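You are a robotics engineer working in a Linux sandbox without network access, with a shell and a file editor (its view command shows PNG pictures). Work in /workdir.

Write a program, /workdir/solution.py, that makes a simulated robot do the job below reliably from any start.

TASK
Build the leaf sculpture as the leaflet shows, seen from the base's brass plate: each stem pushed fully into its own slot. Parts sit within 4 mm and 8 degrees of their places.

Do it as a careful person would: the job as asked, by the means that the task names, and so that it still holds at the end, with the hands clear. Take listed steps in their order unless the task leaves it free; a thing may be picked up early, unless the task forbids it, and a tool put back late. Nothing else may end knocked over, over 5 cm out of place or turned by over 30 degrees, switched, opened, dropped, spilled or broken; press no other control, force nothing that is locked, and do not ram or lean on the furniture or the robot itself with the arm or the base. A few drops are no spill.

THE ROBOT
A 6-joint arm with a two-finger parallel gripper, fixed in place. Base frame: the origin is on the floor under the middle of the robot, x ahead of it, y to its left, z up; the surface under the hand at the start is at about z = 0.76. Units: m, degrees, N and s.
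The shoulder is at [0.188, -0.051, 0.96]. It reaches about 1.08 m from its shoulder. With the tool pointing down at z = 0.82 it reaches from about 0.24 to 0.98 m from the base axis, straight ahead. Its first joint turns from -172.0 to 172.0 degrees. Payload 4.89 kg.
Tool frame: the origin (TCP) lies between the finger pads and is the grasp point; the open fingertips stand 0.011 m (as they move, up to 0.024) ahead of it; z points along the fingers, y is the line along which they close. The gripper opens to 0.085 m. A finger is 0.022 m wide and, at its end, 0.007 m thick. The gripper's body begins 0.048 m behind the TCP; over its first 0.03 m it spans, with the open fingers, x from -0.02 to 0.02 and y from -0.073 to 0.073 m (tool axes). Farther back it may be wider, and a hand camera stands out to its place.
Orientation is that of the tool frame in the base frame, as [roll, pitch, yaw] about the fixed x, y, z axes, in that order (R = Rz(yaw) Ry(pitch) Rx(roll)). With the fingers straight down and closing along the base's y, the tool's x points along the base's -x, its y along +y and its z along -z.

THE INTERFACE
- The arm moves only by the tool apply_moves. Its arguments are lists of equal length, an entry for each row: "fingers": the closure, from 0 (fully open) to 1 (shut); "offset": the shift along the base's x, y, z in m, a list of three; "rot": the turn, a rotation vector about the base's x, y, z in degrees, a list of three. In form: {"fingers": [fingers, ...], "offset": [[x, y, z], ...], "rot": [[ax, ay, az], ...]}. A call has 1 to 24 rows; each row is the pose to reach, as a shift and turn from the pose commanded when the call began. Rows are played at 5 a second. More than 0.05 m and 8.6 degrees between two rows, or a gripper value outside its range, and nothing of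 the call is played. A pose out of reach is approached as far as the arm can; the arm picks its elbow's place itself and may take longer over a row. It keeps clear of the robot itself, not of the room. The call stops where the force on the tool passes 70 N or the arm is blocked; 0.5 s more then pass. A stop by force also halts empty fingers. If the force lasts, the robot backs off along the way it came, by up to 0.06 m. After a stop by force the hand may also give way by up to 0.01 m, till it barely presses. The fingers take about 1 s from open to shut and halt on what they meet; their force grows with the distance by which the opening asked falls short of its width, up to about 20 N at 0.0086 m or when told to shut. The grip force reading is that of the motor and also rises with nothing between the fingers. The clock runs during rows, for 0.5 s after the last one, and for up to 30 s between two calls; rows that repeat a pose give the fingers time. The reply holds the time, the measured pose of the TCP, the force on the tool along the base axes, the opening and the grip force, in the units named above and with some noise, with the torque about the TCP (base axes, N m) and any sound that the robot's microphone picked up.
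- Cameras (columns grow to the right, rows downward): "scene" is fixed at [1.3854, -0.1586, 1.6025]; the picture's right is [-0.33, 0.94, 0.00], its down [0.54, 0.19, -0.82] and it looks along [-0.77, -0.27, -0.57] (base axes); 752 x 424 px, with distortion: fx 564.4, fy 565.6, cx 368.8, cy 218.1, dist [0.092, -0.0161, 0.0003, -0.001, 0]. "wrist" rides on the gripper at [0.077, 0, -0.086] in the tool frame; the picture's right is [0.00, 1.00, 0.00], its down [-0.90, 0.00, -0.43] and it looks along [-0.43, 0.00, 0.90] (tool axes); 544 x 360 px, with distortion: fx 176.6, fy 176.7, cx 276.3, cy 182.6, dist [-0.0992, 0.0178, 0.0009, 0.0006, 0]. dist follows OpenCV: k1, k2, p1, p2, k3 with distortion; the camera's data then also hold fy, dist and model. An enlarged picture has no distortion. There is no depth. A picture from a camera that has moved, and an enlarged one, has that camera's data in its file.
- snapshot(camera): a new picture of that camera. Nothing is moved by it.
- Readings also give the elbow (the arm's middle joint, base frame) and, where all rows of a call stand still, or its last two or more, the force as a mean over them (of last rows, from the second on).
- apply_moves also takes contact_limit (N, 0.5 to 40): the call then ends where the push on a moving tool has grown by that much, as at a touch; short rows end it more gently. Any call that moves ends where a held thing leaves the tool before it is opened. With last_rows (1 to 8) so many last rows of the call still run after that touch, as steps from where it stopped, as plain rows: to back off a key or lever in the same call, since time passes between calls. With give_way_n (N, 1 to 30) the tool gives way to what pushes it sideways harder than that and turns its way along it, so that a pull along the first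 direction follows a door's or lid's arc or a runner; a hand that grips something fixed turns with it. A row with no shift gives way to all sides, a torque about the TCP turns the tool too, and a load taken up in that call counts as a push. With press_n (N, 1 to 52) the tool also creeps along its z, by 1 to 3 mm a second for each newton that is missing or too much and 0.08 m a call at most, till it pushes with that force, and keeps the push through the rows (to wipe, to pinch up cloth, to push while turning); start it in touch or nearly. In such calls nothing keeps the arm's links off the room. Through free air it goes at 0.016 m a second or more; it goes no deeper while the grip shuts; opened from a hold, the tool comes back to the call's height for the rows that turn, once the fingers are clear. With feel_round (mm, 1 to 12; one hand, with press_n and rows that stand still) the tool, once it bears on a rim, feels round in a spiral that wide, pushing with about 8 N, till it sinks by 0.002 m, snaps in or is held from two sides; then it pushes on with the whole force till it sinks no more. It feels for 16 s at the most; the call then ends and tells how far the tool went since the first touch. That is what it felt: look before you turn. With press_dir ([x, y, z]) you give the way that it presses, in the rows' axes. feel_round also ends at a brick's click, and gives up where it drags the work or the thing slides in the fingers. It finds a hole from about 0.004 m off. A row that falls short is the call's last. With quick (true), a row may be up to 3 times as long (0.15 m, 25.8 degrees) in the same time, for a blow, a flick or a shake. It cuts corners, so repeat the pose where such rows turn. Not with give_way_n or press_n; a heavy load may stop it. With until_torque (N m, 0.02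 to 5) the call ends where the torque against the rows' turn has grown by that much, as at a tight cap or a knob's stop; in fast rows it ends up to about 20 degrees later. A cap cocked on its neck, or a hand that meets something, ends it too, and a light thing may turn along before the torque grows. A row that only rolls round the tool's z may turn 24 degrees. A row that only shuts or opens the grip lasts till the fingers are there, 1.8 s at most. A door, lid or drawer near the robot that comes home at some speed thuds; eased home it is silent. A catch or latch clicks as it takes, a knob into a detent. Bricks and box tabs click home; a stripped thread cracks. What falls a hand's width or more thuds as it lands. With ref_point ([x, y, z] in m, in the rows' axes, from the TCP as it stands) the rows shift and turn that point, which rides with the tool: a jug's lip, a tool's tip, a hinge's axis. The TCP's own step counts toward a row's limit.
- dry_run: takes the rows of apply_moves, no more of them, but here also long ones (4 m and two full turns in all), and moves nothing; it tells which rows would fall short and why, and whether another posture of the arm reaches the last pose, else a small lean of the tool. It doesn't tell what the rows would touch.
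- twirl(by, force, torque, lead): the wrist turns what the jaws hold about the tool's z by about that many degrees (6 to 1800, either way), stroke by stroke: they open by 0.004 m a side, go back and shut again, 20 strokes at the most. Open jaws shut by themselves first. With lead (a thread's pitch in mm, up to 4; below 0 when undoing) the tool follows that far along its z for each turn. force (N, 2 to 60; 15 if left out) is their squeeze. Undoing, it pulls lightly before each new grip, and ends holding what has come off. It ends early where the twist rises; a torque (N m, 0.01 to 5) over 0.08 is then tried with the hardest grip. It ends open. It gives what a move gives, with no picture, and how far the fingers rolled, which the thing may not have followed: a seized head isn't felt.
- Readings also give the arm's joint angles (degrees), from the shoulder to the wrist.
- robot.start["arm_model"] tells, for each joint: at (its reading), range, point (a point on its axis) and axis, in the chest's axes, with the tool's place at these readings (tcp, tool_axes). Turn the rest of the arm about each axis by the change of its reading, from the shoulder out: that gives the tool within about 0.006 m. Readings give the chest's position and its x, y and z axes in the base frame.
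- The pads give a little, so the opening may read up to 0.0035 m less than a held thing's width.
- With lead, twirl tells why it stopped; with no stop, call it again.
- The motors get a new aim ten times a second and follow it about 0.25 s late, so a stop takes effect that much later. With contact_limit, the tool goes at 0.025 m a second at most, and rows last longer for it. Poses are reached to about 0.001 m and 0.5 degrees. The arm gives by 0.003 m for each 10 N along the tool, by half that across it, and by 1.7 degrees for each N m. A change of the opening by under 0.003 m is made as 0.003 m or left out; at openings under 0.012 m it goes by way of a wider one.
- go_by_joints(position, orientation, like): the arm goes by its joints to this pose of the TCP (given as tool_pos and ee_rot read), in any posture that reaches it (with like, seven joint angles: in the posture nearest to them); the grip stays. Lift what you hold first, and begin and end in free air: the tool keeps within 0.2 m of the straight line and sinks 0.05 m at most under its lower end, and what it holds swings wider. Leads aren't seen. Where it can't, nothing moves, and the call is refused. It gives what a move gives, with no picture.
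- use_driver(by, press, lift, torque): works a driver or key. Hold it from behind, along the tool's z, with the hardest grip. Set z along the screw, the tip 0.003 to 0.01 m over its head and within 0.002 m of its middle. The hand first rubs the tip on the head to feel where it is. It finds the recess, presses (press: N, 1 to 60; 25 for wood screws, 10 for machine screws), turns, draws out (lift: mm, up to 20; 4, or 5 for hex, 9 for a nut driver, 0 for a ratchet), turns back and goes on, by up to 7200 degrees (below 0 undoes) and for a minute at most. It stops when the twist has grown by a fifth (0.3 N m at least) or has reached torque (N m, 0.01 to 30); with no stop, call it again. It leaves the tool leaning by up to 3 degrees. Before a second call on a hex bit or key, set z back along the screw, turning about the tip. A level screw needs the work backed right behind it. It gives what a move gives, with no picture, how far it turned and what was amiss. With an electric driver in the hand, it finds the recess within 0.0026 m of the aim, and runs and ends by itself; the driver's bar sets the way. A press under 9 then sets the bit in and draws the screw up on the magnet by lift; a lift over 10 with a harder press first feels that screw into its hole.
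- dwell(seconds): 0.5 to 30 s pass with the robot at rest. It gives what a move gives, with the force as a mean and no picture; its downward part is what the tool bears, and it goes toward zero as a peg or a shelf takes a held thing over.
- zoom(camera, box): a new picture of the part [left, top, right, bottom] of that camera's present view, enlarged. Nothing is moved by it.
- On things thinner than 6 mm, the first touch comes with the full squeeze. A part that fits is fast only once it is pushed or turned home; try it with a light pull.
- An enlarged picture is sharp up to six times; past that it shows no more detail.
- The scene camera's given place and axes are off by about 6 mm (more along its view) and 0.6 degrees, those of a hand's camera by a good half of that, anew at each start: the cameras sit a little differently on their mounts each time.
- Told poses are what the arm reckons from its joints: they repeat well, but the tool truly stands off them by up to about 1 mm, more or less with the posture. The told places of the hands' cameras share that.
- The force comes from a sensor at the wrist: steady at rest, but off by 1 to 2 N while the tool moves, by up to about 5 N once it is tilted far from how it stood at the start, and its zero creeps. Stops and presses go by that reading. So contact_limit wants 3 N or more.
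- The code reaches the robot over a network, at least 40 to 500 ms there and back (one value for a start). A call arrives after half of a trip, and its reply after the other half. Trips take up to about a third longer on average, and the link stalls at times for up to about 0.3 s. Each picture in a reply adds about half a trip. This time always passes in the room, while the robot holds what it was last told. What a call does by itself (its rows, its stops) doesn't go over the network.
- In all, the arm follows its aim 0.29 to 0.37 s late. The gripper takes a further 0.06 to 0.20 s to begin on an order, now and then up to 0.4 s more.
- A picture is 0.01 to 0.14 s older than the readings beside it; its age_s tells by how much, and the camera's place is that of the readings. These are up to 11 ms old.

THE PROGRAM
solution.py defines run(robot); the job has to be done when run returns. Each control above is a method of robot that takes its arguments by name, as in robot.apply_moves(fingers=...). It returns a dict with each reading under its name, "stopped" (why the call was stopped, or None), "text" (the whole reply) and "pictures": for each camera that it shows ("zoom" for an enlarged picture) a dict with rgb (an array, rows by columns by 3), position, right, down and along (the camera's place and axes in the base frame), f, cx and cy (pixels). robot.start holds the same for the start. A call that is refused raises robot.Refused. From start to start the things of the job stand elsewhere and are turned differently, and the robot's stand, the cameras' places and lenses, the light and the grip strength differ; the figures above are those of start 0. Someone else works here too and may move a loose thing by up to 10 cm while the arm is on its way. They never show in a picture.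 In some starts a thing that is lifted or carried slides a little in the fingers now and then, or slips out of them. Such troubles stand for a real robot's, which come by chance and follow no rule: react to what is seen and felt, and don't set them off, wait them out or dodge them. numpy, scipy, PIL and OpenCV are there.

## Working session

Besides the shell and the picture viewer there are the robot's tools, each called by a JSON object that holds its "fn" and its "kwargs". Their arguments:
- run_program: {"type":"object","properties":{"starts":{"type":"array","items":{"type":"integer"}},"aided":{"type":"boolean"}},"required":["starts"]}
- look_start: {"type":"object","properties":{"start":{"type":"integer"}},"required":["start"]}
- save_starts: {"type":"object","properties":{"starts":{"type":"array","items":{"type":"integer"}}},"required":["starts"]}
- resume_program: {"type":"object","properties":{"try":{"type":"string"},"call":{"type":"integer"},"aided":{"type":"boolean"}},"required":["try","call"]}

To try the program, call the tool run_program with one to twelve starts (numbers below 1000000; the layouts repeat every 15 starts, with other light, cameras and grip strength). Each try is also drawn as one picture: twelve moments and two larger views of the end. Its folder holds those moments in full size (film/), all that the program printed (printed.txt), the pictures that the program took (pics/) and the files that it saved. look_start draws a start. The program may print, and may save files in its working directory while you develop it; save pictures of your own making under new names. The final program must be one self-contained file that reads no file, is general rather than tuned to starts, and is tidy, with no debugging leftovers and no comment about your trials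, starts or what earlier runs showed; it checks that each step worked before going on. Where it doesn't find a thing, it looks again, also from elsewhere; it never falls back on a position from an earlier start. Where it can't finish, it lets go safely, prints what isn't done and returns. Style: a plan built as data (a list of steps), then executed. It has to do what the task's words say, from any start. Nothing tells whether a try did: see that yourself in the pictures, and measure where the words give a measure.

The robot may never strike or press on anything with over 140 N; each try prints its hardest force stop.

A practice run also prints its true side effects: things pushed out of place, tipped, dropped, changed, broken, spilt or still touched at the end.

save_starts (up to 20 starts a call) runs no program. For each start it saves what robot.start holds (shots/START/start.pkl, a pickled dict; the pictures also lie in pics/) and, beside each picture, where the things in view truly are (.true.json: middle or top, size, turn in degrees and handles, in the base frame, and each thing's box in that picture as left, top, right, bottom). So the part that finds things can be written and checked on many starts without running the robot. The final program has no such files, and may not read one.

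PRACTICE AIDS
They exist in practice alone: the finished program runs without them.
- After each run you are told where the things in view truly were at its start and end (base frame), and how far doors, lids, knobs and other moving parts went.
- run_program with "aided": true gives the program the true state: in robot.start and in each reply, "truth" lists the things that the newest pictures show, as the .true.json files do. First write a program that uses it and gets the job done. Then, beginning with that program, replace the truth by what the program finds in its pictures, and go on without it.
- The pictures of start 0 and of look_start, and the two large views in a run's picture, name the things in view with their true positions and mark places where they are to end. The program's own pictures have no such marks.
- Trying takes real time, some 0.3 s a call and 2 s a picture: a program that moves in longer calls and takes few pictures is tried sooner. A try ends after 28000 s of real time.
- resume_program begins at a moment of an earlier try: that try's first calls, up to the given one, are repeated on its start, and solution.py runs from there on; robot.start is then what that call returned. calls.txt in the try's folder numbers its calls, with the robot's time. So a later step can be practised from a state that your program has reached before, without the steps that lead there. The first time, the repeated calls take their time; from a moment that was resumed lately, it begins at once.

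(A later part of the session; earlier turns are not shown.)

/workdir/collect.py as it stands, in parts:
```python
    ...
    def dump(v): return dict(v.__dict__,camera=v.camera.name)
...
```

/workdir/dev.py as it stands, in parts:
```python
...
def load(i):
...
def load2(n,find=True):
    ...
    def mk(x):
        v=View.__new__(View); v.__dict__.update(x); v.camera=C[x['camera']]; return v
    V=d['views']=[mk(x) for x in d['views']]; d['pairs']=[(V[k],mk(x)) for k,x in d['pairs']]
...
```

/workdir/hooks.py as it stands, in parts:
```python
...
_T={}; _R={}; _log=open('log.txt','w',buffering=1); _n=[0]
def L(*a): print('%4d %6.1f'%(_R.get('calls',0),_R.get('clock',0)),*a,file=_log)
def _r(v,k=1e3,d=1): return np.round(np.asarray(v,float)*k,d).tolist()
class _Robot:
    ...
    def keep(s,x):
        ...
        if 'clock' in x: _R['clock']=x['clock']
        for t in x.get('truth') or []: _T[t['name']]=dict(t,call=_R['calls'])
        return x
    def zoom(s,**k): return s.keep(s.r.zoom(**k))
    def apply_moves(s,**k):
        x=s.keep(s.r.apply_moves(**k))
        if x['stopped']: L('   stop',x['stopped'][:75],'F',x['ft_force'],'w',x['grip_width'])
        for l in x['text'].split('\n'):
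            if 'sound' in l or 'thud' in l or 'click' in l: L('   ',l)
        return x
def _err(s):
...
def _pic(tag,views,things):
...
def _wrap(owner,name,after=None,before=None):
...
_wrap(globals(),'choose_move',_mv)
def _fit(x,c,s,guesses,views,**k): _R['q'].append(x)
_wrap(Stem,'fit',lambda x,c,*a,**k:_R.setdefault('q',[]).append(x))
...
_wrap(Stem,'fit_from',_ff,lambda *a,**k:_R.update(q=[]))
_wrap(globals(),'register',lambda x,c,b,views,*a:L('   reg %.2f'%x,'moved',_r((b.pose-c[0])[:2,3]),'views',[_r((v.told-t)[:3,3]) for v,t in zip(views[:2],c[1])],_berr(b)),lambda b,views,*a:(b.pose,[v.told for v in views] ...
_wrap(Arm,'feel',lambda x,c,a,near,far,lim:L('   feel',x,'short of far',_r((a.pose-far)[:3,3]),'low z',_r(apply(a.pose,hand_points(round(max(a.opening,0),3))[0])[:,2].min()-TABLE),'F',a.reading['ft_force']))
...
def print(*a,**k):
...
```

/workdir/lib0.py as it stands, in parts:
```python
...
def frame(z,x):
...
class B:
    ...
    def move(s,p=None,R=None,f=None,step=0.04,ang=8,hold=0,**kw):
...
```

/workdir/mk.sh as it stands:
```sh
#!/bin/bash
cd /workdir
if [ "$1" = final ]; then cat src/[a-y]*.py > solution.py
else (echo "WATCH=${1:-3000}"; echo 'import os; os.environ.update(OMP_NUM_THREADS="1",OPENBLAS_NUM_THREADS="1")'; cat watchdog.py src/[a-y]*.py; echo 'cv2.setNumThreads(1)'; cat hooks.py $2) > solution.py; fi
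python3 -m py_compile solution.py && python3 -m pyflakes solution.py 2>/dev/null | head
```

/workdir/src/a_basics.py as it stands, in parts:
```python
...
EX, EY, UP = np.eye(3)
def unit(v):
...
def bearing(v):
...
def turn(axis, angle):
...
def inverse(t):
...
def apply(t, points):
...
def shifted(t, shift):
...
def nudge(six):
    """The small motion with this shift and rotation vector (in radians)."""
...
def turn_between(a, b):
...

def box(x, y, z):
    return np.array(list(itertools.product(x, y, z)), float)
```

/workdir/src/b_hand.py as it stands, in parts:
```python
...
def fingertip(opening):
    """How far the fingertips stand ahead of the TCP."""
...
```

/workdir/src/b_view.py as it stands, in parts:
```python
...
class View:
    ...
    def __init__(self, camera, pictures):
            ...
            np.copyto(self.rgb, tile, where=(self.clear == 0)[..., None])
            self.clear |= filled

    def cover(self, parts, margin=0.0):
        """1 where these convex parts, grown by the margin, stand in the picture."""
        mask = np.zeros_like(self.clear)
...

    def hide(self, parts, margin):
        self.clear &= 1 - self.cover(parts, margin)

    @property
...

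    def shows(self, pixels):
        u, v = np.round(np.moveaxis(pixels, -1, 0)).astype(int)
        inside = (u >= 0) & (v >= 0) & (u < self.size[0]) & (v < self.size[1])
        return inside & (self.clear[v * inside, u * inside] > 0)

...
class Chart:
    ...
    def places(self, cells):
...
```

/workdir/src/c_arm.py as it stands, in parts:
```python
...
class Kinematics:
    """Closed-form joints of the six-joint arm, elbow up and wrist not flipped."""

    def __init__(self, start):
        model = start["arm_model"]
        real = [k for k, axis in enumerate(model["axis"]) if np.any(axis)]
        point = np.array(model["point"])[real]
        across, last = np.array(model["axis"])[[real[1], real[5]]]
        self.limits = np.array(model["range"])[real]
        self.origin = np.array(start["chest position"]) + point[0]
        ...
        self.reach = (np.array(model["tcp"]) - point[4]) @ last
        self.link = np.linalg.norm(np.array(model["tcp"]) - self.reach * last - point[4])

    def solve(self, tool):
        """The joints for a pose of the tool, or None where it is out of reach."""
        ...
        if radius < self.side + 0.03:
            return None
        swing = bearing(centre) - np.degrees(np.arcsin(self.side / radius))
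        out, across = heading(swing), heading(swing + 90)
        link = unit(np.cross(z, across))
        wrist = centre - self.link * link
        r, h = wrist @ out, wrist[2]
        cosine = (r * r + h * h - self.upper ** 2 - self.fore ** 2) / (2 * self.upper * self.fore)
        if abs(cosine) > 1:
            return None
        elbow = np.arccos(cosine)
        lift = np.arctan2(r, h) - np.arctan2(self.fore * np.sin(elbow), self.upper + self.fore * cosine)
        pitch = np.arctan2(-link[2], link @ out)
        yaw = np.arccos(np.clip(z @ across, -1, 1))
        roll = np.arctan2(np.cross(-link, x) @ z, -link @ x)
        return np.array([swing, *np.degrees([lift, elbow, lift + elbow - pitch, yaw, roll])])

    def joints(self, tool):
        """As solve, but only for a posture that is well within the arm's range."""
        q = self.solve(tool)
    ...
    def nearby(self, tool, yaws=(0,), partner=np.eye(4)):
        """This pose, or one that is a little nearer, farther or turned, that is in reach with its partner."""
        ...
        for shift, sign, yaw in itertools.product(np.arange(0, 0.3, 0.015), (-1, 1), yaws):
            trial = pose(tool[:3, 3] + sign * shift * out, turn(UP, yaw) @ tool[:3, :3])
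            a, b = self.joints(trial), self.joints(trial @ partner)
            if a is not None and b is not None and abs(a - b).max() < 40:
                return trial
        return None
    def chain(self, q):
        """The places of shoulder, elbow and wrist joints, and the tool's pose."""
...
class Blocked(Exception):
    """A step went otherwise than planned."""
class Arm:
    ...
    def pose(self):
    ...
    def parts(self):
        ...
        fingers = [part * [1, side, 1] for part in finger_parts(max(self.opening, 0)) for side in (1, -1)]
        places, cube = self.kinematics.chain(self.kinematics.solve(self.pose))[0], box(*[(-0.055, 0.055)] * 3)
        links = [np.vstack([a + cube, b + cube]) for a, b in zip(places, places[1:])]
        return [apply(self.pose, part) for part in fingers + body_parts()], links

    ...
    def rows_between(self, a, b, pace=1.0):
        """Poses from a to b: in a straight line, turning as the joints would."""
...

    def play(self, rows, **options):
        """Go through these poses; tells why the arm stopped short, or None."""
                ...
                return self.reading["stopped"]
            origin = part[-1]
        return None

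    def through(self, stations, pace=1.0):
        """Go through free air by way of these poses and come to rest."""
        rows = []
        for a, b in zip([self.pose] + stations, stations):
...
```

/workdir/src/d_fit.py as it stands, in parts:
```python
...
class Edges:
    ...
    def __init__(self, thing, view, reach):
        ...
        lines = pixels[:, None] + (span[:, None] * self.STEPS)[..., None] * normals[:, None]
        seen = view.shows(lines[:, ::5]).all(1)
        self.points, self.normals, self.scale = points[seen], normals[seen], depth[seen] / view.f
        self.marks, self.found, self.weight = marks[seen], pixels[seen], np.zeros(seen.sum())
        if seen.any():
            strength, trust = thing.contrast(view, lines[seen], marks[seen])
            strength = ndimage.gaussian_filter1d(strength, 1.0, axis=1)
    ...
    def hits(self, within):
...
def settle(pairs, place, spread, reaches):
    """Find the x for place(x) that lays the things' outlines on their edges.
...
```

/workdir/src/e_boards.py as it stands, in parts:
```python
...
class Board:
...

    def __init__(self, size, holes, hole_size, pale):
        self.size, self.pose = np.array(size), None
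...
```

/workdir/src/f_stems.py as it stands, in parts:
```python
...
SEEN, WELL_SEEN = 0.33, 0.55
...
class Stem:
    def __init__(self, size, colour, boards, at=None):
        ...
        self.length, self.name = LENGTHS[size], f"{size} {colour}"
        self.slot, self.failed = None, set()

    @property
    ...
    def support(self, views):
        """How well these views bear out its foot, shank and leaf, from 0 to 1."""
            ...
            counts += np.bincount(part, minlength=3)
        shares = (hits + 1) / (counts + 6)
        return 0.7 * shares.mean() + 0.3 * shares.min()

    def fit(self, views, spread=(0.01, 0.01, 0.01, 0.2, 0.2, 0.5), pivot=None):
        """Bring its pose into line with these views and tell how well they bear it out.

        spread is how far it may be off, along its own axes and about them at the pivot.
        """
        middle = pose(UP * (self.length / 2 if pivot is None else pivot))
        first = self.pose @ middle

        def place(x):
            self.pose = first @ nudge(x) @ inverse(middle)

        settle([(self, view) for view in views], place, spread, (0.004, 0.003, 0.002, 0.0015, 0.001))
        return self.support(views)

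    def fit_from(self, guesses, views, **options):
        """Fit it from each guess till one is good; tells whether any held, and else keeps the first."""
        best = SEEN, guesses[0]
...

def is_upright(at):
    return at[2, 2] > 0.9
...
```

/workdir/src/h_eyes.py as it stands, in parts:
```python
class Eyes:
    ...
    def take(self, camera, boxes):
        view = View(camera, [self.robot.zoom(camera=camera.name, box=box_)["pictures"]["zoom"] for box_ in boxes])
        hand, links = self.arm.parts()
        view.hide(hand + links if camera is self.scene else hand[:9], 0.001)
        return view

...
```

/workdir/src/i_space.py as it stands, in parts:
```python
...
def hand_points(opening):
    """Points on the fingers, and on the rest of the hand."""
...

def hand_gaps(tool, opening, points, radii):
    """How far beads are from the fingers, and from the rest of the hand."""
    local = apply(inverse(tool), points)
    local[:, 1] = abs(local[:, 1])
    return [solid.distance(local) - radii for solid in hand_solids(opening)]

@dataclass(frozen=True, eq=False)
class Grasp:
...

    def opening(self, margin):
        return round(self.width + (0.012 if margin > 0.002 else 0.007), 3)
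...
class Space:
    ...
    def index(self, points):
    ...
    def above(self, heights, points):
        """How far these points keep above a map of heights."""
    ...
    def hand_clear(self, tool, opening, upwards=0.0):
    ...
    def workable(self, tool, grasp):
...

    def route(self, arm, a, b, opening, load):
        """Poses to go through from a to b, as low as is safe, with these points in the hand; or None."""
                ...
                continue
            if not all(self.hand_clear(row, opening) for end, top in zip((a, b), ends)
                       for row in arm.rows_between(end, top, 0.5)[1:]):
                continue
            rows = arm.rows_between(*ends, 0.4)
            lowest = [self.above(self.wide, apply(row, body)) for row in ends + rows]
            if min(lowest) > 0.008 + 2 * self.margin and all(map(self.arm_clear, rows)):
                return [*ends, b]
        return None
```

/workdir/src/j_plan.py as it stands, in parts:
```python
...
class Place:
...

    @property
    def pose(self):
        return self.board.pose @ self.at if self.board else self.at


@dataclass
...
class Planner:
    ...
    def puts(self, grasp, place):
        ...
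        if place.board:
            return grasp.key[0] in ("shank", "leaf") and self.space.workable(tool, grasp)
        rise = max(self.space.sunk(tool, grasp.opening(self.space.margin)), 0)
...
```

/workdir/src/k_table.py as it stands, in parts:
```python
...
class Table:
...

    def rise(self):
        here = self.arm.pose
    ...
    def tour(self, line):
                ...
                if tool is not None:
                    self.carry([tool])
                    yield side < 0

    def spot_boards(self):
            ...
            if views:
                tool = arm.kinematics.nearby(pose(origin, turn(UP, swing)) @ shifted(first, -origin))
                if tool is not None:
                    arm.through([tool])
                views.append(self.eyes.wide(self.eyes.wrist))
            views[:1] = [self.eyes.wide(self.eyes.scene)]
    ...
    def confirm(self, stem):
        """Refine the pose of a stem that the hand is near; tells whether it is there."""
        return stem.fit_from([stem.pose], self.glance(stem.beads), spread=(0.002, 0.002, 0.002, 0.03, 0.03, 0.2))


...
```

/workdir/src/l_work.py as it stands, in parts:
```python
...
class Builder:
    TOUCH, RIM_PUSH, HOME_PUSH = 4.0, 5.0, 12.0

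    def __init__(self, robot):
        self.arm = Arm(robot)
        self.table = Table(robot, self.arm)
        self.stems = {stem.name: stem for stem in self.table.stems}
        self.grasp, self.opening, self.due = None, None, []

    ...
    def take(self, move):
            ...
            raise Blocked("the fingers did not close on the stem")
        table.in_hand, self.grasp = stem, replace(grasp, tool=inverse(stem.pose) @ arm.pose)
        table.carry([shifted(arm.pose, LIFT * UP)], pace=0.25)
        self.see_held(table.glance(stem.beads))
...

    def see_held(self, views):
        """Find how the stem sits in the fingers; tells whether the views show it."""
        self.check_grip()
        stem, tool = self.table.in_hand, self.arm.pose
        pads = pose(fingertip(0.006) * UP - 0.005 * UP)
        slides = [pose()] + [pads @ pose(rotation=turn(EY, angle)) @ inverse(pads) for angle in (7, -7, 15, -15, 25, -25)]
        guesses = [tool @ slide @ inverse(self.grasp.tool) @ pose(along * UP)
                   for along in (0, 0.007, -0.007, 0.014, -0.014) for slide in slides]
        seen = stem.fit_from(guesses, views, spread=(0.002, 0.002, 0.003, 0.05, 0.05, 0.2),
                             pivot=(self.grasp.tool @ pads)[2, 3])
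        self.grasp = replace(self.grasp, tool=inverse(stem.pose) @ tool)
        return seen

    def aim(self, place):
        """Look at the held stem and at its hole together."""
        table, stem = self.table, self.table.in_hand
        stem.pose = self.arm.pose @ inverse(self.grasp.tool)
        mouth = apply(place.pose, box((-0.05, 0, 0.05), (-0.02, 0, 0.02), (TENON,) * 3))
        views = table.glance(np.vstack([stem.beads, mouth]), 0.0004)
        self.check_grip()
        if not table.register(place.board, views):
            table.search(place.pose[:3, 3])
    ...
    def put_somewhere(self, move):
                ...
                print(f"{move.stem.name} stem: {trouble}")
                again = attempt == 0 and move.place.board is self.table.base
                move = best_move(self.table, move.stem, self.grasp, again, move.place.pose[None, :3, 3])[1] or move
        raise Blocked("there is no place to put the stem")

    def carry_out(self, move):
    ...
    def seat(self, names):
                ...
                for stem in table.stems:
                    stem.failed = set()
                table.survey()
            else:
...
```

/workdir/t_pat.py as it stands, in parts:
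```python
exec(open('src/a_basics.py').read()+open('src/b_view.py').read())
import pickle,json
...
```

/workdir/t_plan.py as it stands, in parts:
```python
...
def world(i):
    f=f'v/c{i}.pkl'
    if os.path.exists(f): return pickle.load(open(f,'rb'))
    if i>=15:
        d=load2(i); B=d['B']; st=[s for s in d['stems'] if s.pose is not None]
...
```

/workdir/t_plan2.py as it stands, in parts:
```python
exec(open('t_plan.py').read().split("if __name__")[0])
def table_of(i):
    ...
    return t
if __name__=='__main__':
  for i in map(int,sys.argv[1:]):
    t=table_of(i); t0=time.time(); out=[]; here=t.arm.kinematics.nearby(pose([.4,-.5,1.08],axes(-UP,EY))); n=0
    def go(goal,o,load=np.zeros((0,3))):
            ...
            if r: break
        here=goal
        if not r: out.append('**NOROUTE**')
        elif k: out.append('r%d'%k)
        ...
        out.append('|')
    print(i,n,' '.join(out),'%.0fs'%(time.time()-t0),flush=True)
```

```bash
cd /workdir; python3 - <<'E'
import re
def sub(f,a,b,n=1):
    s=open('src/'+f).read(); assert s.count(a)>=1,(f,a); open('src/'+f,'w').write(s.replace(a,b,n))
# --- kinematics
sub('c_arm.py','''    """Closed-form joints of the six-joint arm, elbow up and wrist not flipped."""

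''','''    """Closed-form joints of the six-joint arm, elbow up and wrist not flipped."""

    # The robot's mast limits the swing of the first joint, more or less with the lean of the second.
    LEANS = (-25, -19, -15, -2, 3, 12, 18, 23, 42, 46, 50, 53)
    SWINGS = ((-104, -104, -104, -104, -113, -113, -107.3, -107.3, -115.3, -119.5, -126, -140),
              (28, 36, 65, 95, 115, 120, 120, 120, 120, 120, 120, 120))

''')
sub('c_arm.py','''        self.link = np.linalg.norm(np.array(model["tcp"]) - self.reach * last - point[4])
''','''        self.link = np.linalg.norm(np.array(model["tcp"]) - self.reach * last - point[4])
        self.barred = []  # postures that the arm has turned out not to reach
''')
sub('c_arm.py','''            return None
        return q if 14 < q[2] < 150 and 20 < q[4] < 160 and 0 < q[3] < 225 else None
''','''            return None
        if self.overswing(q) or any(np.all(abs(q - other) < [3, 3, 6, 15, 15, 60]) for other in self.barred):
            return None
        return q if 14 < q[2] < 150 and 20 < q[4] < 160 and 0 < q[3] < 225 else None

    def overswing(self, q):
        return q[0] - np.clip(q[0], *(np.interp(q[1], self.LEANS, limit) for limit in self.SWINGS))

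    def swung(self, tool, angle):
        return pose(self.origin, turn(UP, angle)) @ shifted(tool, -self.origin)

    def off_mast(self, tool, spare):
        """This pose, swung as far as it takes to keep so many degrees from the mast."""
        q = self.solve(tool)
        if q is None:
            return tool
        return self.swung(tool, -self.overswing(q + np.sign(q[0]) * spare * np.eye(6)[0]))
''')
sub('c_arm.py','''            trial = pose(tool[:3, 3] + sign * shift * out, turn(UP, yaw) @ tool[:3, :3])
''','''            trial = pose(tool[:3, 3] + sign * shift * out, turn(UP, yaw) @ tool[:3, :3])
            trial = self.off_mast(trial @ partner, 0.05) @ inverse(partner)
            trial = self.off_mast(trial, 0.05)
''')
sub('c_arm.py','''        places, cube = self.kinematics.chain(self.kinematics.solve(self.pose))[0], box(*[(-0.055, 0.055)] * 3)
        links = [np.vstack([a + cube, b + cube]) for a, b in zip(places, places[1:])]
''','''        places = self.kinematics.chain(self.kinematics.solve(self.pose))[0]
        ball = 0.072 * unit(np.delete(box(*[(-1, 0, 1)] * 3), 13, axis=0))
        links = [np.vstack([a + ball, b + ball]) for a, b in zip(places, places[1:])]
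''')
sub('c_arm.py','''    def play(self, rows, **options):''','''    def ways(self, a, b):
        """Stations from a to b that keep within reach: the straight way first, then those round the mast."""
        for spare in (None, 6, 12, 20):
            stations = [a, *(self.kinematics.off_mast(end, spare) for end in (a, b) if spare), b]
            rows = [row for p, q in zip(stations, stations[1:]) for row in self.rows_between(p, q, 0.4)]
            if all(self.kinematics.joints(row) is not None for row in rows[1:]):
                yield stations, rows

    def play(self, rows, **options):''')
sub('c_arm.py','''            origin = part[-1]
        return None
''','''            origin = part[-1]
            if "out of reach" in self.reading["text"] and not is_near(self.pose, origin, 0.002, 1.0):
                self.kinematics.barred.append(self.kinematics.solve(self.pose))
                raise Blocked("the arm can't reach there")
        return None
''')
sub('a_basics.py','''def box(x, y, z):''','''def is_near(a, b, shift, angle):
    return np.linalg.norm((a - b)[:3, 3]) < shift and np.linalg.norm(turn_between(a, b)) < angle


def box(x, y, z):''')
# --- route
sub('i_space.py','''            if not all(self.hand_clear(row, opening) for end, top in zip((a, b), ends)
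                       for row in arm.rows_between(end, top, 0.5)[1:]):
                continue
            rows = arm.rows_between(*ends, 0.4)
            lowest = [self.above(self.wide, apply(row, body)) for row in ends + rows]
            if min(lowest) > 0.008 + 2 * self.margin and all(map(self.arm_clear, rows)):
                return [*ends, b]
        return None
''','''            if not all(self.hand_clear(row, opening) and self.load_clear(end, row, load)
                       for end, top in zip((a, b), ends) for row in arm.rows_between(end, top, 0.3)[1:]):
                continue
            for stations, rows in itertools.islice(arm.ways(*ends), 1):
                lowest = min(self.above(self.wide, apply(row, body)) for row in ends + rows)
                if lowest > 0.008 + 2 * self.margin and all(map(self.arm_clear, rows)):
                    return [*stations, b]
        return None
''')
sub('i_space.py','''    def route(self, arm''','''    def load_clear(self, low, tool, load):
        """Whether held points that are clear at a low pose of the tool are so at a higher one."""
        if not len(load) or np.linalg.norm((tool - low)[:2, 3]) < 0.003:
            return True
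        points = apply(tool, load)
        near = len(self.points) and cKDTree(self.points).query(points)[0].min() < 0.008 + self.margin
        return not near and self.above(self.rough, points) > 0.004

    def route(self, arm''')
sub('k_table.py','''                    self.carry([tool])
                    yield''','''                    self.cross(tool)
                    yield''')
sub('k_table.py','''    def rise(self):''','''    def cross(self, goal):
        """Go from one pose high over the table to another."""
        stations, _ = next(self.arm.ways(self.arm.pose, goal), ([goal], None))
        self.carry(stations)

    def rise(self):''')
sub('k_table.py','''                tool = arm.kinematics.nearby(pose(origin, turn(UP, swing)) @ shifted(first, -origin))
                if tool is not None:
                    arm.through([tool])
''','''                tool = arm.kinematics.nearby(arm.kinematics.swung(first, swing))
                if tool is not None:
                    self.cross(tool)
''')
# --- views
sub('b_view.py','''            self.clear |= filled

''','''            self.clear |= filled
        self.framed, self.hand = self.clear, None

''')
sub('b_view.py','''    def hide(self, parts, margin):
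        self.clear &= 1 - self.cover(parts, margin)
''','''    def leave_out(self, arm, links):
        """Mark where the hand, and with links the rest of the arm, stands in the picture."""
        parts = arm.parts()
        self.hand = arm.pose, round(max(arm.opening, 0), 3)
        self.framed = self.framed & 1 - self.cover(parts[1] if links else [])
        self.clear = self.framed & 1 - self.cover(parts[0] if links else parts[0][:9], 0.001)

    def before_hand(self, points):
        """Which of these points the hand does not hide."""
        rays = self.pose[:3, 3] - points
        steps = np.minimum(np.geomspace(0.003, 0.3, 36), np.linalg.norm(rays, axis=1)[:, None] - 0.04)
        along = (points[:, None] + steps[..., None] * unit(rays)[:, None]).reshape(-1, 3)
        return np.min(hand_gaps(*self.hand, along, 0.001), axis=0).reshape(steps.shape).min(1) > 0
''')
sub('b_view.py','''    def shows(self, pixels):
''','''    def shows(self, pixels, with_hand=False):
''')
sub('b_view.py','''        return inside & (self.clear[v * inside, u * inside] > 0)''','''        return inside & ((self.framed if with_hand else self.clear)[v * inside, u * inside] > 0)''')
sub('h_eyes.py','''        hand, links = self.arm.parts()
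        view.hide(hand + links if camera is self.scene else hand[:9], 0.001)
''','''        view.leave_out(self.arm, links=camera is self.scene)
''')
s=open('src/i_space.py').read(); i=s.index('def hand_gaps'); j=s.index('@dataclass(frozen')
g=s[i:j]; open('src/i_space.py','w').write(s[:i]+s[j:]); open('src/b_hand.py','a').write(g.rstrip('\n')+'\n\n\n')
s=open('src/b_hand.py').read(); s=re.sub(r'\n+def hand_gaps','\n\n\ndef hand_gaps',s); open('src/b_hand.py','w').write(s)
sub('d_fit.py','''        seen = view.shows(lines[:, ::5]).all(1)
''','''        seen = view.shows(lines[:, ::5]).all(1)
        doubtful = ~seen & view.shows(lines[:, ::5], with_hand=True).all(1)
        if thing.shows_against_hand and doubtful.any():
            seen[doubtful] = view.before_hand(apply(thing.pose, points[doubtful]))
''')
sub('e_boards.py','''    def __init__(self, size, holes, hole_size, pale):''','''    shows_against_hand = False

    def __init__(self, size, holes, hole_size, pale):''')
sub('f_stems.py','''        self.slot, self.failed = None, set()
''','''        self.shows_against_hand = colour != "black"
        self.slot, self.failed, self.unsuited = None, set(), set()
''')
sub('f_stems.py','''        shares = (hits + 1) / (counts + 6)
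''','''        shares = (hits + 6 * hits.sum() / (counts.sum() + 15)) / (counts + 6)
''')
s=open('src/f_stems.py').read(); i=s.index('    def fit(self, views'); j=s.index('def is_upright')
s=s[:i]+'''    def fit(self, views, spread=(0.01, 0.01, 0.01, 0.2, 0.2, 0.5), pivot=None):
        """Bring its pose into line with these views and tell how well they bear it out.

        spread is how far it may be off, along and about the axes of the pivot, a pose in its own frame.
        """
        pivot = pose(UP * self.length / 2) if pivot is None else pivot
        first = self.pose @ pivot

        def place(x):
            self.pose = first @ nudge(x) @ inverse(pivot)

        settle([(self, view) for view in views], place, spread, (0.004, 0.003, 0.002, 0.0015, 0.001))
        return self.support(views)


'''+s[j:]
open('src/f_stems.py','w').write(s)
sub('k_table.py','''        return stem.fit_from([stem.pose], self.glance(stem.beads), spread=(0.002, 0.002, 0.002, 0.03, 0.03, 0.2))
''','''        last = stem.pose
        there = stem.fit(self.glance(stem.beads), spread=(0.002, 0.002, 0.002, 0.03, 0.03, 0.2)) > SEEN
        stem.pose = stem.pose if there else last
        return there
''')
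E
grep -n "hide(" *.py | head
```

```text
dev.py:26:            P=finger_parts(v.opening)[:3]; v.hide([apply(v.tool,p*[1,s,1]) for p in P for s in(1,-1)],.002)
solution.py:216:    def hide(self, parts, margin):
```

```bash
cd /workdir; python3 - <<'E'
def sub(f,a,b,n=1):
    s=open(f).read(); assert s.count(a)>=1,(f,a); open(f,'w').write(s.replace(a,b,n))
s=open('src/l_work.py').read(); i=s.index('    def see_held'); j=s.index('    def aim(')
s=s[:i]+'''    def see_held(self, views):
        """Find how the stem sits in the fingers; tells whether the views show it."""
        self.check_grip()
        stem, tool = self.table.in_hand, self.arm.pose
        pinched = apply(self.gripped, (fingertip(0.006) - 0.005) * UP)[2]
        pivot = pose(pinched * UP, turn(UP, bearing(self.gripped[:, 1]) - 90))
        expected = stem.pose = tool @ inverse(self.gripped)
        best = max((stem.fit(views, self.FIRM, pivot), stem.pose), (SEEN, expected), key=lambda trial: trial[0])
        to_beat = best[0] + 0.08
        for along, angle in self.SLIDES:
            stem.pose = expected @ pivot @ pose(along * UP, turn(EY, angle)) @ inverse(pivot)
            score = stem.fit(views, self.LOOSE, pivot)
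            if score > max(to_beat, best[0]):
                best, self.gripped = (score, stem.pose), inverse(stem.pose) @ tool
            if best[0] > WELL_SEEN:
                break
        stem.pose = best[1]
        self.grasp = replace(self.grasp, tool=inverse(stem.pose) @ tool)
        return best[0] > SEEN

'''+s[j:]
open('src/l_work.py','w').write(s)
sub('src/l_work.py','''4.0, 5.0, 12.0
''','''4.0, 5.0, 12.0
    # How far a held stem may be off, along and about its axes with y across the pads, and how it may have slid
    FIRM, LOOSE = (0.0012, 0.0006, 0.0012, 0.01, 0.025, 0.12), (0.004, 0.0006, 0.004, 0.01, 0.1, 0.2)
    SLIDES = sorted(itertools.product(np.arange(-3, 4) * 0.006, np.arange(-4, 5) * 7),
                    key=lambda slide: np.hypot(1000 * slide[0], slide[1]))
''')
sub('src/l_work.py','self.grasp, self.opening, self.due = None, None, []','self.grasp, self.gripped, self.opening, self.due = None, None, None, []')
sub('src/l_work.py','''        table.in_hand, self.grasp = stem, replace(grasp, tool=inverse(stem.pose) @ arm.pose)
''','''        self.gripped = inverse(stem.pose) @ arm.pose
        if grasp.key[0] in ("leaf", "collar", "edges"):
            self.gripped = pose(rotation=turn(UP, 45 - (bearing(self.gripped[:, 1]) + 45) % 90)) @ self.gripped
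        table.in_hand, self.grasp = stem, replace(grasp, tool=self.gripped)
''')
sub('src/l_work.py','''                again = attempt == 0 and move.place.board is self.table.base
''','''                again = attempt == 0 and move.place.board is self.table.base
                if move.place.board and not again:
                    move.stem.unsuited.add(move.grasp.manner)
''')
sub('src/l_work.py','stem.failed = set()\n                table.survey','stem.failed, stem.unsuited = set(), set()\n                table.survey')
sub('src/i_space.py','''    def opening(self, margin):''','''    @property
    def manner(self):
        return self.key[0], *self.key[3:]

    def opening(self, margin):''')
sub('src/j_plan.py','''            return grasp.key[0] in ("shank", "leaf") and self.space.workable(tool, grasp)''','''            suited = grasp.key[0] in ("shank", "leaf") and grasp.manner not in self.stem.unsuited
            return suited and self.space.workable(tool, grasp)''')
sub('dev.py',"v.hide([apply(v.tool,p*[1,s,1]) for p in P for s in(1,-1)],.002)","v.clear=v.clear&1-v.cover([apply(v.tool,p*[1,s,1]) for p in P for s in(1,-1)],.002); v.framed=v.clear")
sub('dev.py',"v.camera=C[x['camera']]; return v","v.camera=C[x['camera']]; v.framed=v.clear; return v")
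s=open('hooks.py').read(); i=s.index('def _fit(x'); j=s.index("_wrap(globals(),'register'")
s=s[:i]+'''def _fq(x,c,s,views,*a,**k): _R.setdefault('q',[]).append(x); _R['views']=views
_wrap(Stem,'fit',_fq)
def _ff(tag,x,s,before):
    d=inverse(before)@s.pose; q=_R['q']; views=_R['views']
    L('   fit',s.name,tag,x,'q%.2f/%.2f n%d'%(q[0],max(q),len(q)),'views',_r([s.support([v]) for v in views],1,2),'foot',_r(d[:3,3]),'rot',_r(Rotation.from_matrix(d[:3,:3]).as_rotvec(degrees=True),1),_err(s))
    _pic(tag,views,[s]+[b for b in s.boards if tag=='held'])
    if KEEP: _pickle.dump(dict(views=[dict(v.__dict__,shades=None,rgb=cv2.imencode('.jpg',v.rgb,[1,97])[1],clear=cv2.imencode('.png',v.clear)[1],framed=cv2.imencode('.png',v.framed)[1],camera=(v.camera.name,v.camera.error,v.camera.table_colour)) for v in views],before=before,after=s.pose,name=s.name,boards=[b.pose for b in s.boards],truth=_T.get(s.name+' leaf stem')),open('f%04d_%s.pkl'%(_R['calls'],tag),'wb'))
KEEP=True
_wrap(Builder,'see_held',lambda x,c,b,v:_ff('held',x,b.table.in_hand,c),lambda b,v:(_R.update(q=[]),b.arm.pose@inverse(b.gripped))[1])
_wrap(Table,'confirm',lambda x,c,t,s:_ff('rest',x,s,c),lambda t,s:(_R.update(q=[],table=t),s.pose)[1])
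'''+s[j:]
s=s.replace('''        for t in x.get('truth') or []: _T[t['name']]=dict(t,call=_R['calls'])
''','''        for t in x.get('truth') or []:
            o=_T.get(t['name']); h=_R.get('table') and _R['table'].in_hand; h=h and h.name+' leaf stem'
            if o and 'centre' in t and not (h==t['name'] or o.get('held')) and (np.linalg.norm(np.subtract(o['centre'],t['centre']))>.003 or abs((o.get('yaw',0)-t.get('yaw',0)+180)%360-180)>6): L('   SHIFTED',t['name'],_r(np.subtract(t['centre'],o['centre']),1e3,0),'yaw',o.get('yaw'),t.get('yaw'),'since',o['call'])
            _T[t['name']]=dict(t,call=_R['calls'],held=h==t['name'])
''')
s=s.replace("if 'sound' in l or","if 'reach' in l or 'sound' in l or").replace("L('   ',l)","L('   ',l[:150])")
open('hooks.py','w').write(s)
sub('t_plan.py',"if os.path.exists(f): return pickle.load(open(f,'rb'))","if os.path.exists(f):\n        w=pickle.load(open(f,'rb')); w[0].barred=[]; return w")
E
./mk.sh; export OMP_NUM_THREADS=1 OPENBLAS_NUM_THREADS=1; (timeout 560 python3 t_plan2.py 0 1 2 3 4 5 6 7 > v/p1.txt 2>&1 &  timeout 560 python3 t_plan2.py 8 9 10 11 12 13 14 45 > v/p2.txt 2>&1; wait); cat v/p1.txt v/p2.txt
```

```text
0 15 sgr:SLOT:sh45fm1 sbl:lay:fl0m0 sbl:SLOT:sh45m0 tbl:lay:sh0m0 sgo:lay:sh-35m0 sgo:SLOT:sh45m0 | mgo:lay:sh0m0 mgo:SLOT:sh45m0 mgr:SLOT:sh45m0 mbl:SLOT:sh35fm0 | tgr:hole:sh25m1 tgr:SLOT:le90m0 tbl:SLOT:le45m0 **NOROUTE** r2 tgo:lay:fl0fm0 tgo:SLOT:le45m0 | 78s
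1 17 sgo:hole:sh45m0 sgo:SLOT:le70m0 sgr:lay:sh-35fm0 sgr:SLOT:sh45m0 sbl:lay:fl0m0 sbl:SLOT:sh45m0 | mgo:lay:sh-20m0 mgo:SLOT:sh45m0 mgr:SLOT:sh35fm1 mbl:lay:sh0m0 mbl:SLOT:sh45m0 | tgo:lay:sh0m0 tgo:SLOT:sh45m0 tgr:lay:sh-20m0 tgr:SLOT:sh45m0 tbl:lay:co0m0 tbl:SLOT:sh55m0 | 48s
2 15 sgo:lay:co0m0 sgo:SLOT:sh45m0 sbl:lay:fl0fm0 sbl:SLOT:sh45m0 mbl:lay:sh0m0 sgr:lay:sh-35m0 sgr:SLOT:sh45m0 | mbl:SLOT:sh45m2 mgo:lay:sh0m2 mgo:hole:sh45m0 mgo:SLOT:sh45m0 mgr:lay:fl0m0 mgr:SLOT:sh55m0 | tgr:SLOT:sh45m0 tbl:SLOT:sh45fm0 | 61s
3 14 sgo:SLOT:sh45fm0 sgr:lay:co0m0 sgr:SLOT:sh45m0 sbl:lay:fl0m0 sbl:SLOT:sh45m0 | mgo:SLOT:sh45m0 mgr:lay:sh0m0 mgr:SLOT:sh45fm0 mbl:hole:sh45m0 mbl:SLOT:sh45m0 | tgo:SLOT:sh35fm1 tbl:SLOT:sh35fm0 tgr:lay:sh0m2 tgr:SLOT:sh25fm0 | 34s
4 16 sbl:lay:co0m0 sbl:SLOT:sh55m0 sgr:lay:co0m0 sgr:SLOT:sh45fm0 sgo:lay:ed-25m0 sgo:SLOT:sh45m0 | mgo:SLOT:sh45m0 mgr:lay:sh-20m0 mgr:SLOT:sh45m0 mbl:lay:fl0m2 mbl:hole:sh45m0 mbl:SLOT:le90m0 | tgo:SLOT:sh35fm0 tgr:SLOT:sh45fm0 tbl:lay:sh0m0 tbl:SLOT:sh45m0 | 60s
5 12 sgo:SLOT:le45m0 sgr:lay:fl0m0 sgr:SLOT:sh45m0 **STUCK ['short black']** | mgo:SLOT:sh35m0 mgr:lay:sh0m0 mgr:SLOT:sh55fm0 mbl:SLOT:sh45m0 | tgo:lay:sh0m0 tgo:SLOT:sh45m0 tgr:lay:sh-20m0 tgr:SLOT:sh45m0 tbl:SLOT:sh55m0 **NOROUTE** | 34s
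6 14 sgo:lay:sh-35m0 sgo:SLOT:sh45m0 sbl:SLOT:sh45m2 sgr:lay:fl0m0 sgr:SLOT:sh45m0 | mgo:SLOT:sh45m0 mgr:lay:sh-20m0 mgr:SLOT:sh45m0 mbl:lay:sh0m0 mbl:SLOT:sh45m0 | tgo:SLOT:sh45m1 tgr:lay:sh0m0 tgr:SLOT:sh45m0 tbl:SLOT:sh45m1 | 36s
7 14 sgo:lay:co0m0 sgo:SLOT:sh45fm0 sbl:lay:co-25m0 sbl:SLOT:sh45m0 sgr:lay:fl0m0 sgr:SLOT:sh45m0 | mgo:SLOT:sh35m1 mbl:SLOT:sh45m0 tgr:lay:sh-20m0 **STUCK ['medium green']** | tgo:lay:sh-35m0 tgo:SLOT:sh45m0 tgr:SLOT:sh45m0 tbl:lay:sh0m0 tbl:SLOT:sh55m0 | 38s
8 15 sgr:lay:co0fm0 sgr:SLOT:sh45fm0 sbl:SLOT:sh45fm0 mgr:lay:sh0m0 sgo:lay:sh-35m0 sgo:SLOT:sh45m0 | mgo:hole:sh35m0 mgo:SLOT:sh45m0 mgr:SLOT:sh45m0 mbl:lay:sh-35m2 mbl:hole:sh45m0 mbl:SLOT:le90m0 | tgo:SLOT:sh45m0 tgr:SLOT:sh25fm2 **NOROUTE** tbl:SLOT:sh45m0 | 54s
9 15 sgo:lay:co-25m0 sgo:SLOT:sh45m0 sbl:SLOT:le45fm0 sgr:lay:fl0m0 sgr:SLOT:sh45m0 | mgr:SLOT:sh25fm0 mbl:SLOT:le90m0 mgo:lay:sh45m2 mgo:hole:sh45m0 mgo:SLOT:sh65m0 **NOROUTE** | tgo:lay:sh-20m0 r1 tgo:SLOT:sh55m0 tgr:lay:sh-20m0 tgr:SLOT:sh45m0 tbl:SLOT:sh25fm0 | 52s
10 17 sbl:lay:co-25m1 sbl:SLOT:sh45m0 mbl:lay:fl0fm0 sgr:lay:co0m1 **NOROUTE** r1 sgr:SLOT:sh45m0 tgr:lay:sh45m0 sgo:lay:fl0fm1 sgo:hole:sh45m1 sgo:SLOT:le70m0 | mgo:SLOT:sh35m0 mgr:SLOT:sh55m0 mbl:SLOT:sh45m0 | tgo:SLOT:sh45m0 tgr:lay:sh0m0 tgr:SLOT:sh45m0 tbl:lay:sh0m0 tbl:SLOT:le45fm0 | 56s
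11 17 sbl:lay:co0m0 sbl:SLOT:sh45m0 mbl:lay:sh25m0 sgo:lay:fl0m0 sgo:SLOT:sh45m0 sgr:lay:fl0m0 sgr:SLOT:sh45m0 | mgo:lay:sh25m0 mgo:SLOT:sh45m0 mbl:lay:sh45m0 mbl:SLOT:sh55m0 r1 tbl:lay:sh45m0 r1 mgr:SLOT:sh35m0 | tgo:SLOT:sh45m0 tgr:lay:sh0m0 tgr:SLOT:sh45fm0 tbl:SLOT:sh45m0 | 41s
12 15 sgr:lay:co-25m0 sgr:SLOT:sh45m0 sbl:lay:fl0m0 sbl:SLOT:sh45m0 sgo:lay:fl0m0 sgo:SLOT:sh45m0 | mgo:lay:sh-20m0 mgo:SLOT:sh45m0 mgr:SLOT:sh45m1 mbl:SLOT:sh0fm0 | tbl:SLOT:sh25fm0 **NOROUTE** tgr:lay:fl0m0 r1 tgr:SLOT:sh45m0 tgo:lay:fl0m0 tgo:SLOT:sh55m0 | 53s
13 17 sgo:lay:sh-35m0 sgo:SLOT:sh45m0 sbl:SLOT:sh45m0 sgr:lay:fl0m0 sgr:hole:sh45m0 sgr:SLOT:le70m0 | mgo:lay:sh-20m0 mgo:SLOT:sh45m0 mgr:lay:co25m0 mgr:SLOT:sh45m0 mbl:hole:sh25fm0 mbl:SLOT:le70m0 | tgo:lay:sh0m0 tgo:SLOT:sh55m0 **NOROUTE** tgr:lay:sh-20m0 **NOROUTE** tgr:SLOT:sh45m0 tbl:SLOT:sh45m0 | 59s
14 15 sgr:lay:sh-35m0 sgr:SLOT:sh45m0 sbl:lay:fl0m0 sbl:SLOT:sh45m0 tgr:lay:sh35m0 sgo:SLOT:sh45fm0 | mgo:SLOT:sh45m0 mgr:SLOT:le25m0 mbl:lay:sh0m2 mbl:SLOT:sh45m2 | tgo:lay:sh-20fm0 tgo:SLOT:sh55m0 tgr:SLOT:sh0fm0 tbl:lay:sh-20m0 tbl:SLOT:sh45fm0 | 45s
45 17 sgr:SLOT:sh55m2 sbl:hole:sh45m2 sbl:SLOT:le90m0 tbl:lay:sh0m0 sgo:lay:sh-35m0 sgo:SLOT:sh55m0 | mgo:lay:sh0m1 mgo:SLOT:sh55m1 mgr:hole:sh45m0 mgr:SLOT:sh55fm0 mbl:lay:sh45m0 mbl:SLOT:sh55m0 | tbl:SLOT:le0fm0 tgr:lay:sh0m2 tgr:SLOT:sh45m2 tgo:lay:fl0fm1 tgo:SLOT:le45m0 | 91s
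```

```bash
cd /workdir; cat > t_route.py <<'E'
exec(open('t_plan2.py').read().split("if __name__=='__main__':\n  for i in map")[0])
def why(t,a,b,o,load):
    sp=t.space(MARGINS[-1]); K=sp.kinematics; arm=t.arm; print('  a',np.round(a[:3,3],3),np.round(K.solve(a)),'b',np.round(b[:3,3],3),np.round(K.solve(b)))
    body=np.vstack([*hand_points(o),load]); out=[]
    for z in np.arange(max(a[2,3],b[2,3]),TABLE+.5,.025):
        ends=[K.nearby(shifted(e,(z-e[2,3])*UP)) for e in(a,b)]
        if any(e is None for e in ends): out.append('none'); continue
        r=''
        for n,e,top in zip('ab',(a,b),ends):
            for row in arm.rows_between(e,top,.3)[1:]:
                if K.joints(row) is None: r+=n+'J'+str(np.round(K.solve(row)[:3]).astype(int).tolist() if K.solve(row) is not None else None); break
                if not sp.hand_clear(row,o): r+=n+'H'; break
                if not sp.load_clear(e,row,load): r+=n+'L'; break
        if not r:
            w=next(arm.ways(*ends),None)
            r='noway' if not w else 'low%.0f%s'%(1e3*min(sp.above(sp.wide,apply(row,body)) for row in ends+w[1]),'' if all(map(sp.arm_clear,w[1])) else 'A')
        out.append(r)
    print('   ',' '.join(out))
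src=open('t_plan2.py').read(); src=src[src.index("if __name__=='__main__':\n  for i in map"):].replace("        here=goal\n","        if not r: why(t,here,goal,o,load)\n        here=goal\n").replace("print(i,n,' '.join(out),","print(i,n,")
exec(src)
E
export OMP_NUM_THREADS=1 OPENBLAS_NUM_THREADS=1; (timeout 560 python3 t_route.py 0 5 8 > v/p1.txt 2>&1 &  timeout 560 python3 t_route.py 9 10 12 13 > v/p2.txt 2>&1; wait); cat v/p1.txt v/p2.txt
```

```text
  a [ 0.062 -0.524  1.004] [-105.    5.  105.  110.   90. -118.] b [-0.177 -0.745  0.829] [-125.   73.   19.   56.   67.   13.]
    noway noway noway noway noway noway bJ[-124, 49, 24] bJ[-122, 47, 28] bJ[-122, 47, 32] bJ[-120, 46, 39] bJ[-120, 46, 39]
0 15 77s
  a [ 0.584 -0.582  0.896] [-52.  40.  88. 157. 110.  32.] b [ 0.06  -0.473  0.905] [-105.    5.  144.  184.   92.    3.]
    low-145 low-120 bJ[-104, -2, 142] bJ[-105, -2, 142] bJ[-105, -2, 142] bJ[-105, -2, 142] bJ[-105, -2, 142] bJ[-105, -2, 142] bJ[-105, -2, 142] bJ[-105, -2, 142] bJ[-105, -2, 142] bJ[-105, -2, 142] bJ[-105, -2, 142] bJ[-105, -2, 142] bJ[-105, -2, 142]
5 12 33s
  a [ 0.266 -0.409  0.926] [-104.    0.  132.  118.   47. -110.] b [ 0.774 -0.595  0.829] [-41.  71.  30. 113. 116.  91.]
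    low-65 low-40 aJ[-104, -3, 130] aJ[-104, -3, 130] aJ[-104, -3, 130] aJ[-104, -3, 130] aJ[-104, -3, 130] aJ[-104, -3, 130] aJ[-104, -3, 130] aJ[-104, -3, 130] aJ[-104, -3, 130] aJ[-104, -3, 130] aJ[-104, -3, 130] aJ[-104, -3, 130]
8 15 45s
  a [ 0.57  -0.483  0.89 ] [ -59.   44.   63.   86.   77. -151.] b [ 0.087 -0.522  0.899] [-109.    7.  132.  160.   76.  -34.]
    low-87 low-62 low-37 low-11 bJ[-105, -2, 127] bJ[-106, -2, 127] bJ[-106, -2, 127] bJ[-107, 0, 128] bJ[-107, 0, 128] bJ[-107, -1, 128] bJ[-108, -1, 128] bJ[-108, -1, 128] bJ[-108, -1, 128] bJ[-108, -1, 128] bJ[-108, -1, 128]
9 15 61s
  a [ 0.387 -0.42   0.837] [ -76.   20.  116.  128.   71. -106.] b [ 0.794 -0.504  0.831] [-44.  67.  31.  98.  87.  70.]
    low-148 low-123 low-98 low-73 low-48 bH bH bH bH bH bH bH bH bH bH bH bH
10 17 67s
  a [ 0.066 -0.658  0.836] [-115.   75.   34.   20.   51.   -0.] b [ 0.605 -0.675  0.844] [-52.  74.  18.  83. 121. 147.]
    noway noway noway noway noway noway noway noway noway noway noway noway noway noway aH aH aH
12 15 59s
  a [ 0.342 -0.458  0.829] [-62.  44.  78.  76. 114. -21.] b [ 0.197 -0.498  0.919] [-106.    5.  132.  149.   57.  -69.]
    low-66 low-41 low-16 bJ[-104, -2, 128] bJ[-105, -2, 128] bJ[-105, -2, 128] bJ[-105, -2, 128] bJ[-105, -2, 128] bJ[-105, -1, 128] bJ[-105, -1, 128] bJ[-105, -1, 128] bJ[-105, -1, 128] bJ[-105, -1, 128] bJ[-105, -1, 128]
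  a [ 0.176 -0.484  0.915] [-109.    3.  134.  147.   56.  -73.] b [ 0.769 -0.662  0.831] [-49.  70.  33. 126.  99.  -8.]
    low-77 aH aH aJ[-108, 0, 133] aJ[-108, 0, 133] aJ[-108, 0, 133] aJ[-108, 0, 133] aJ[-109, 0, 133] aJ[-109, 0, 133] aJ[-109, 0, 133] aJ[-109, -1, 133] aJ[-109, -1, 133] aJ[-109, -1, 133] aJ[-109, -1, 133]
13 17 71s
```

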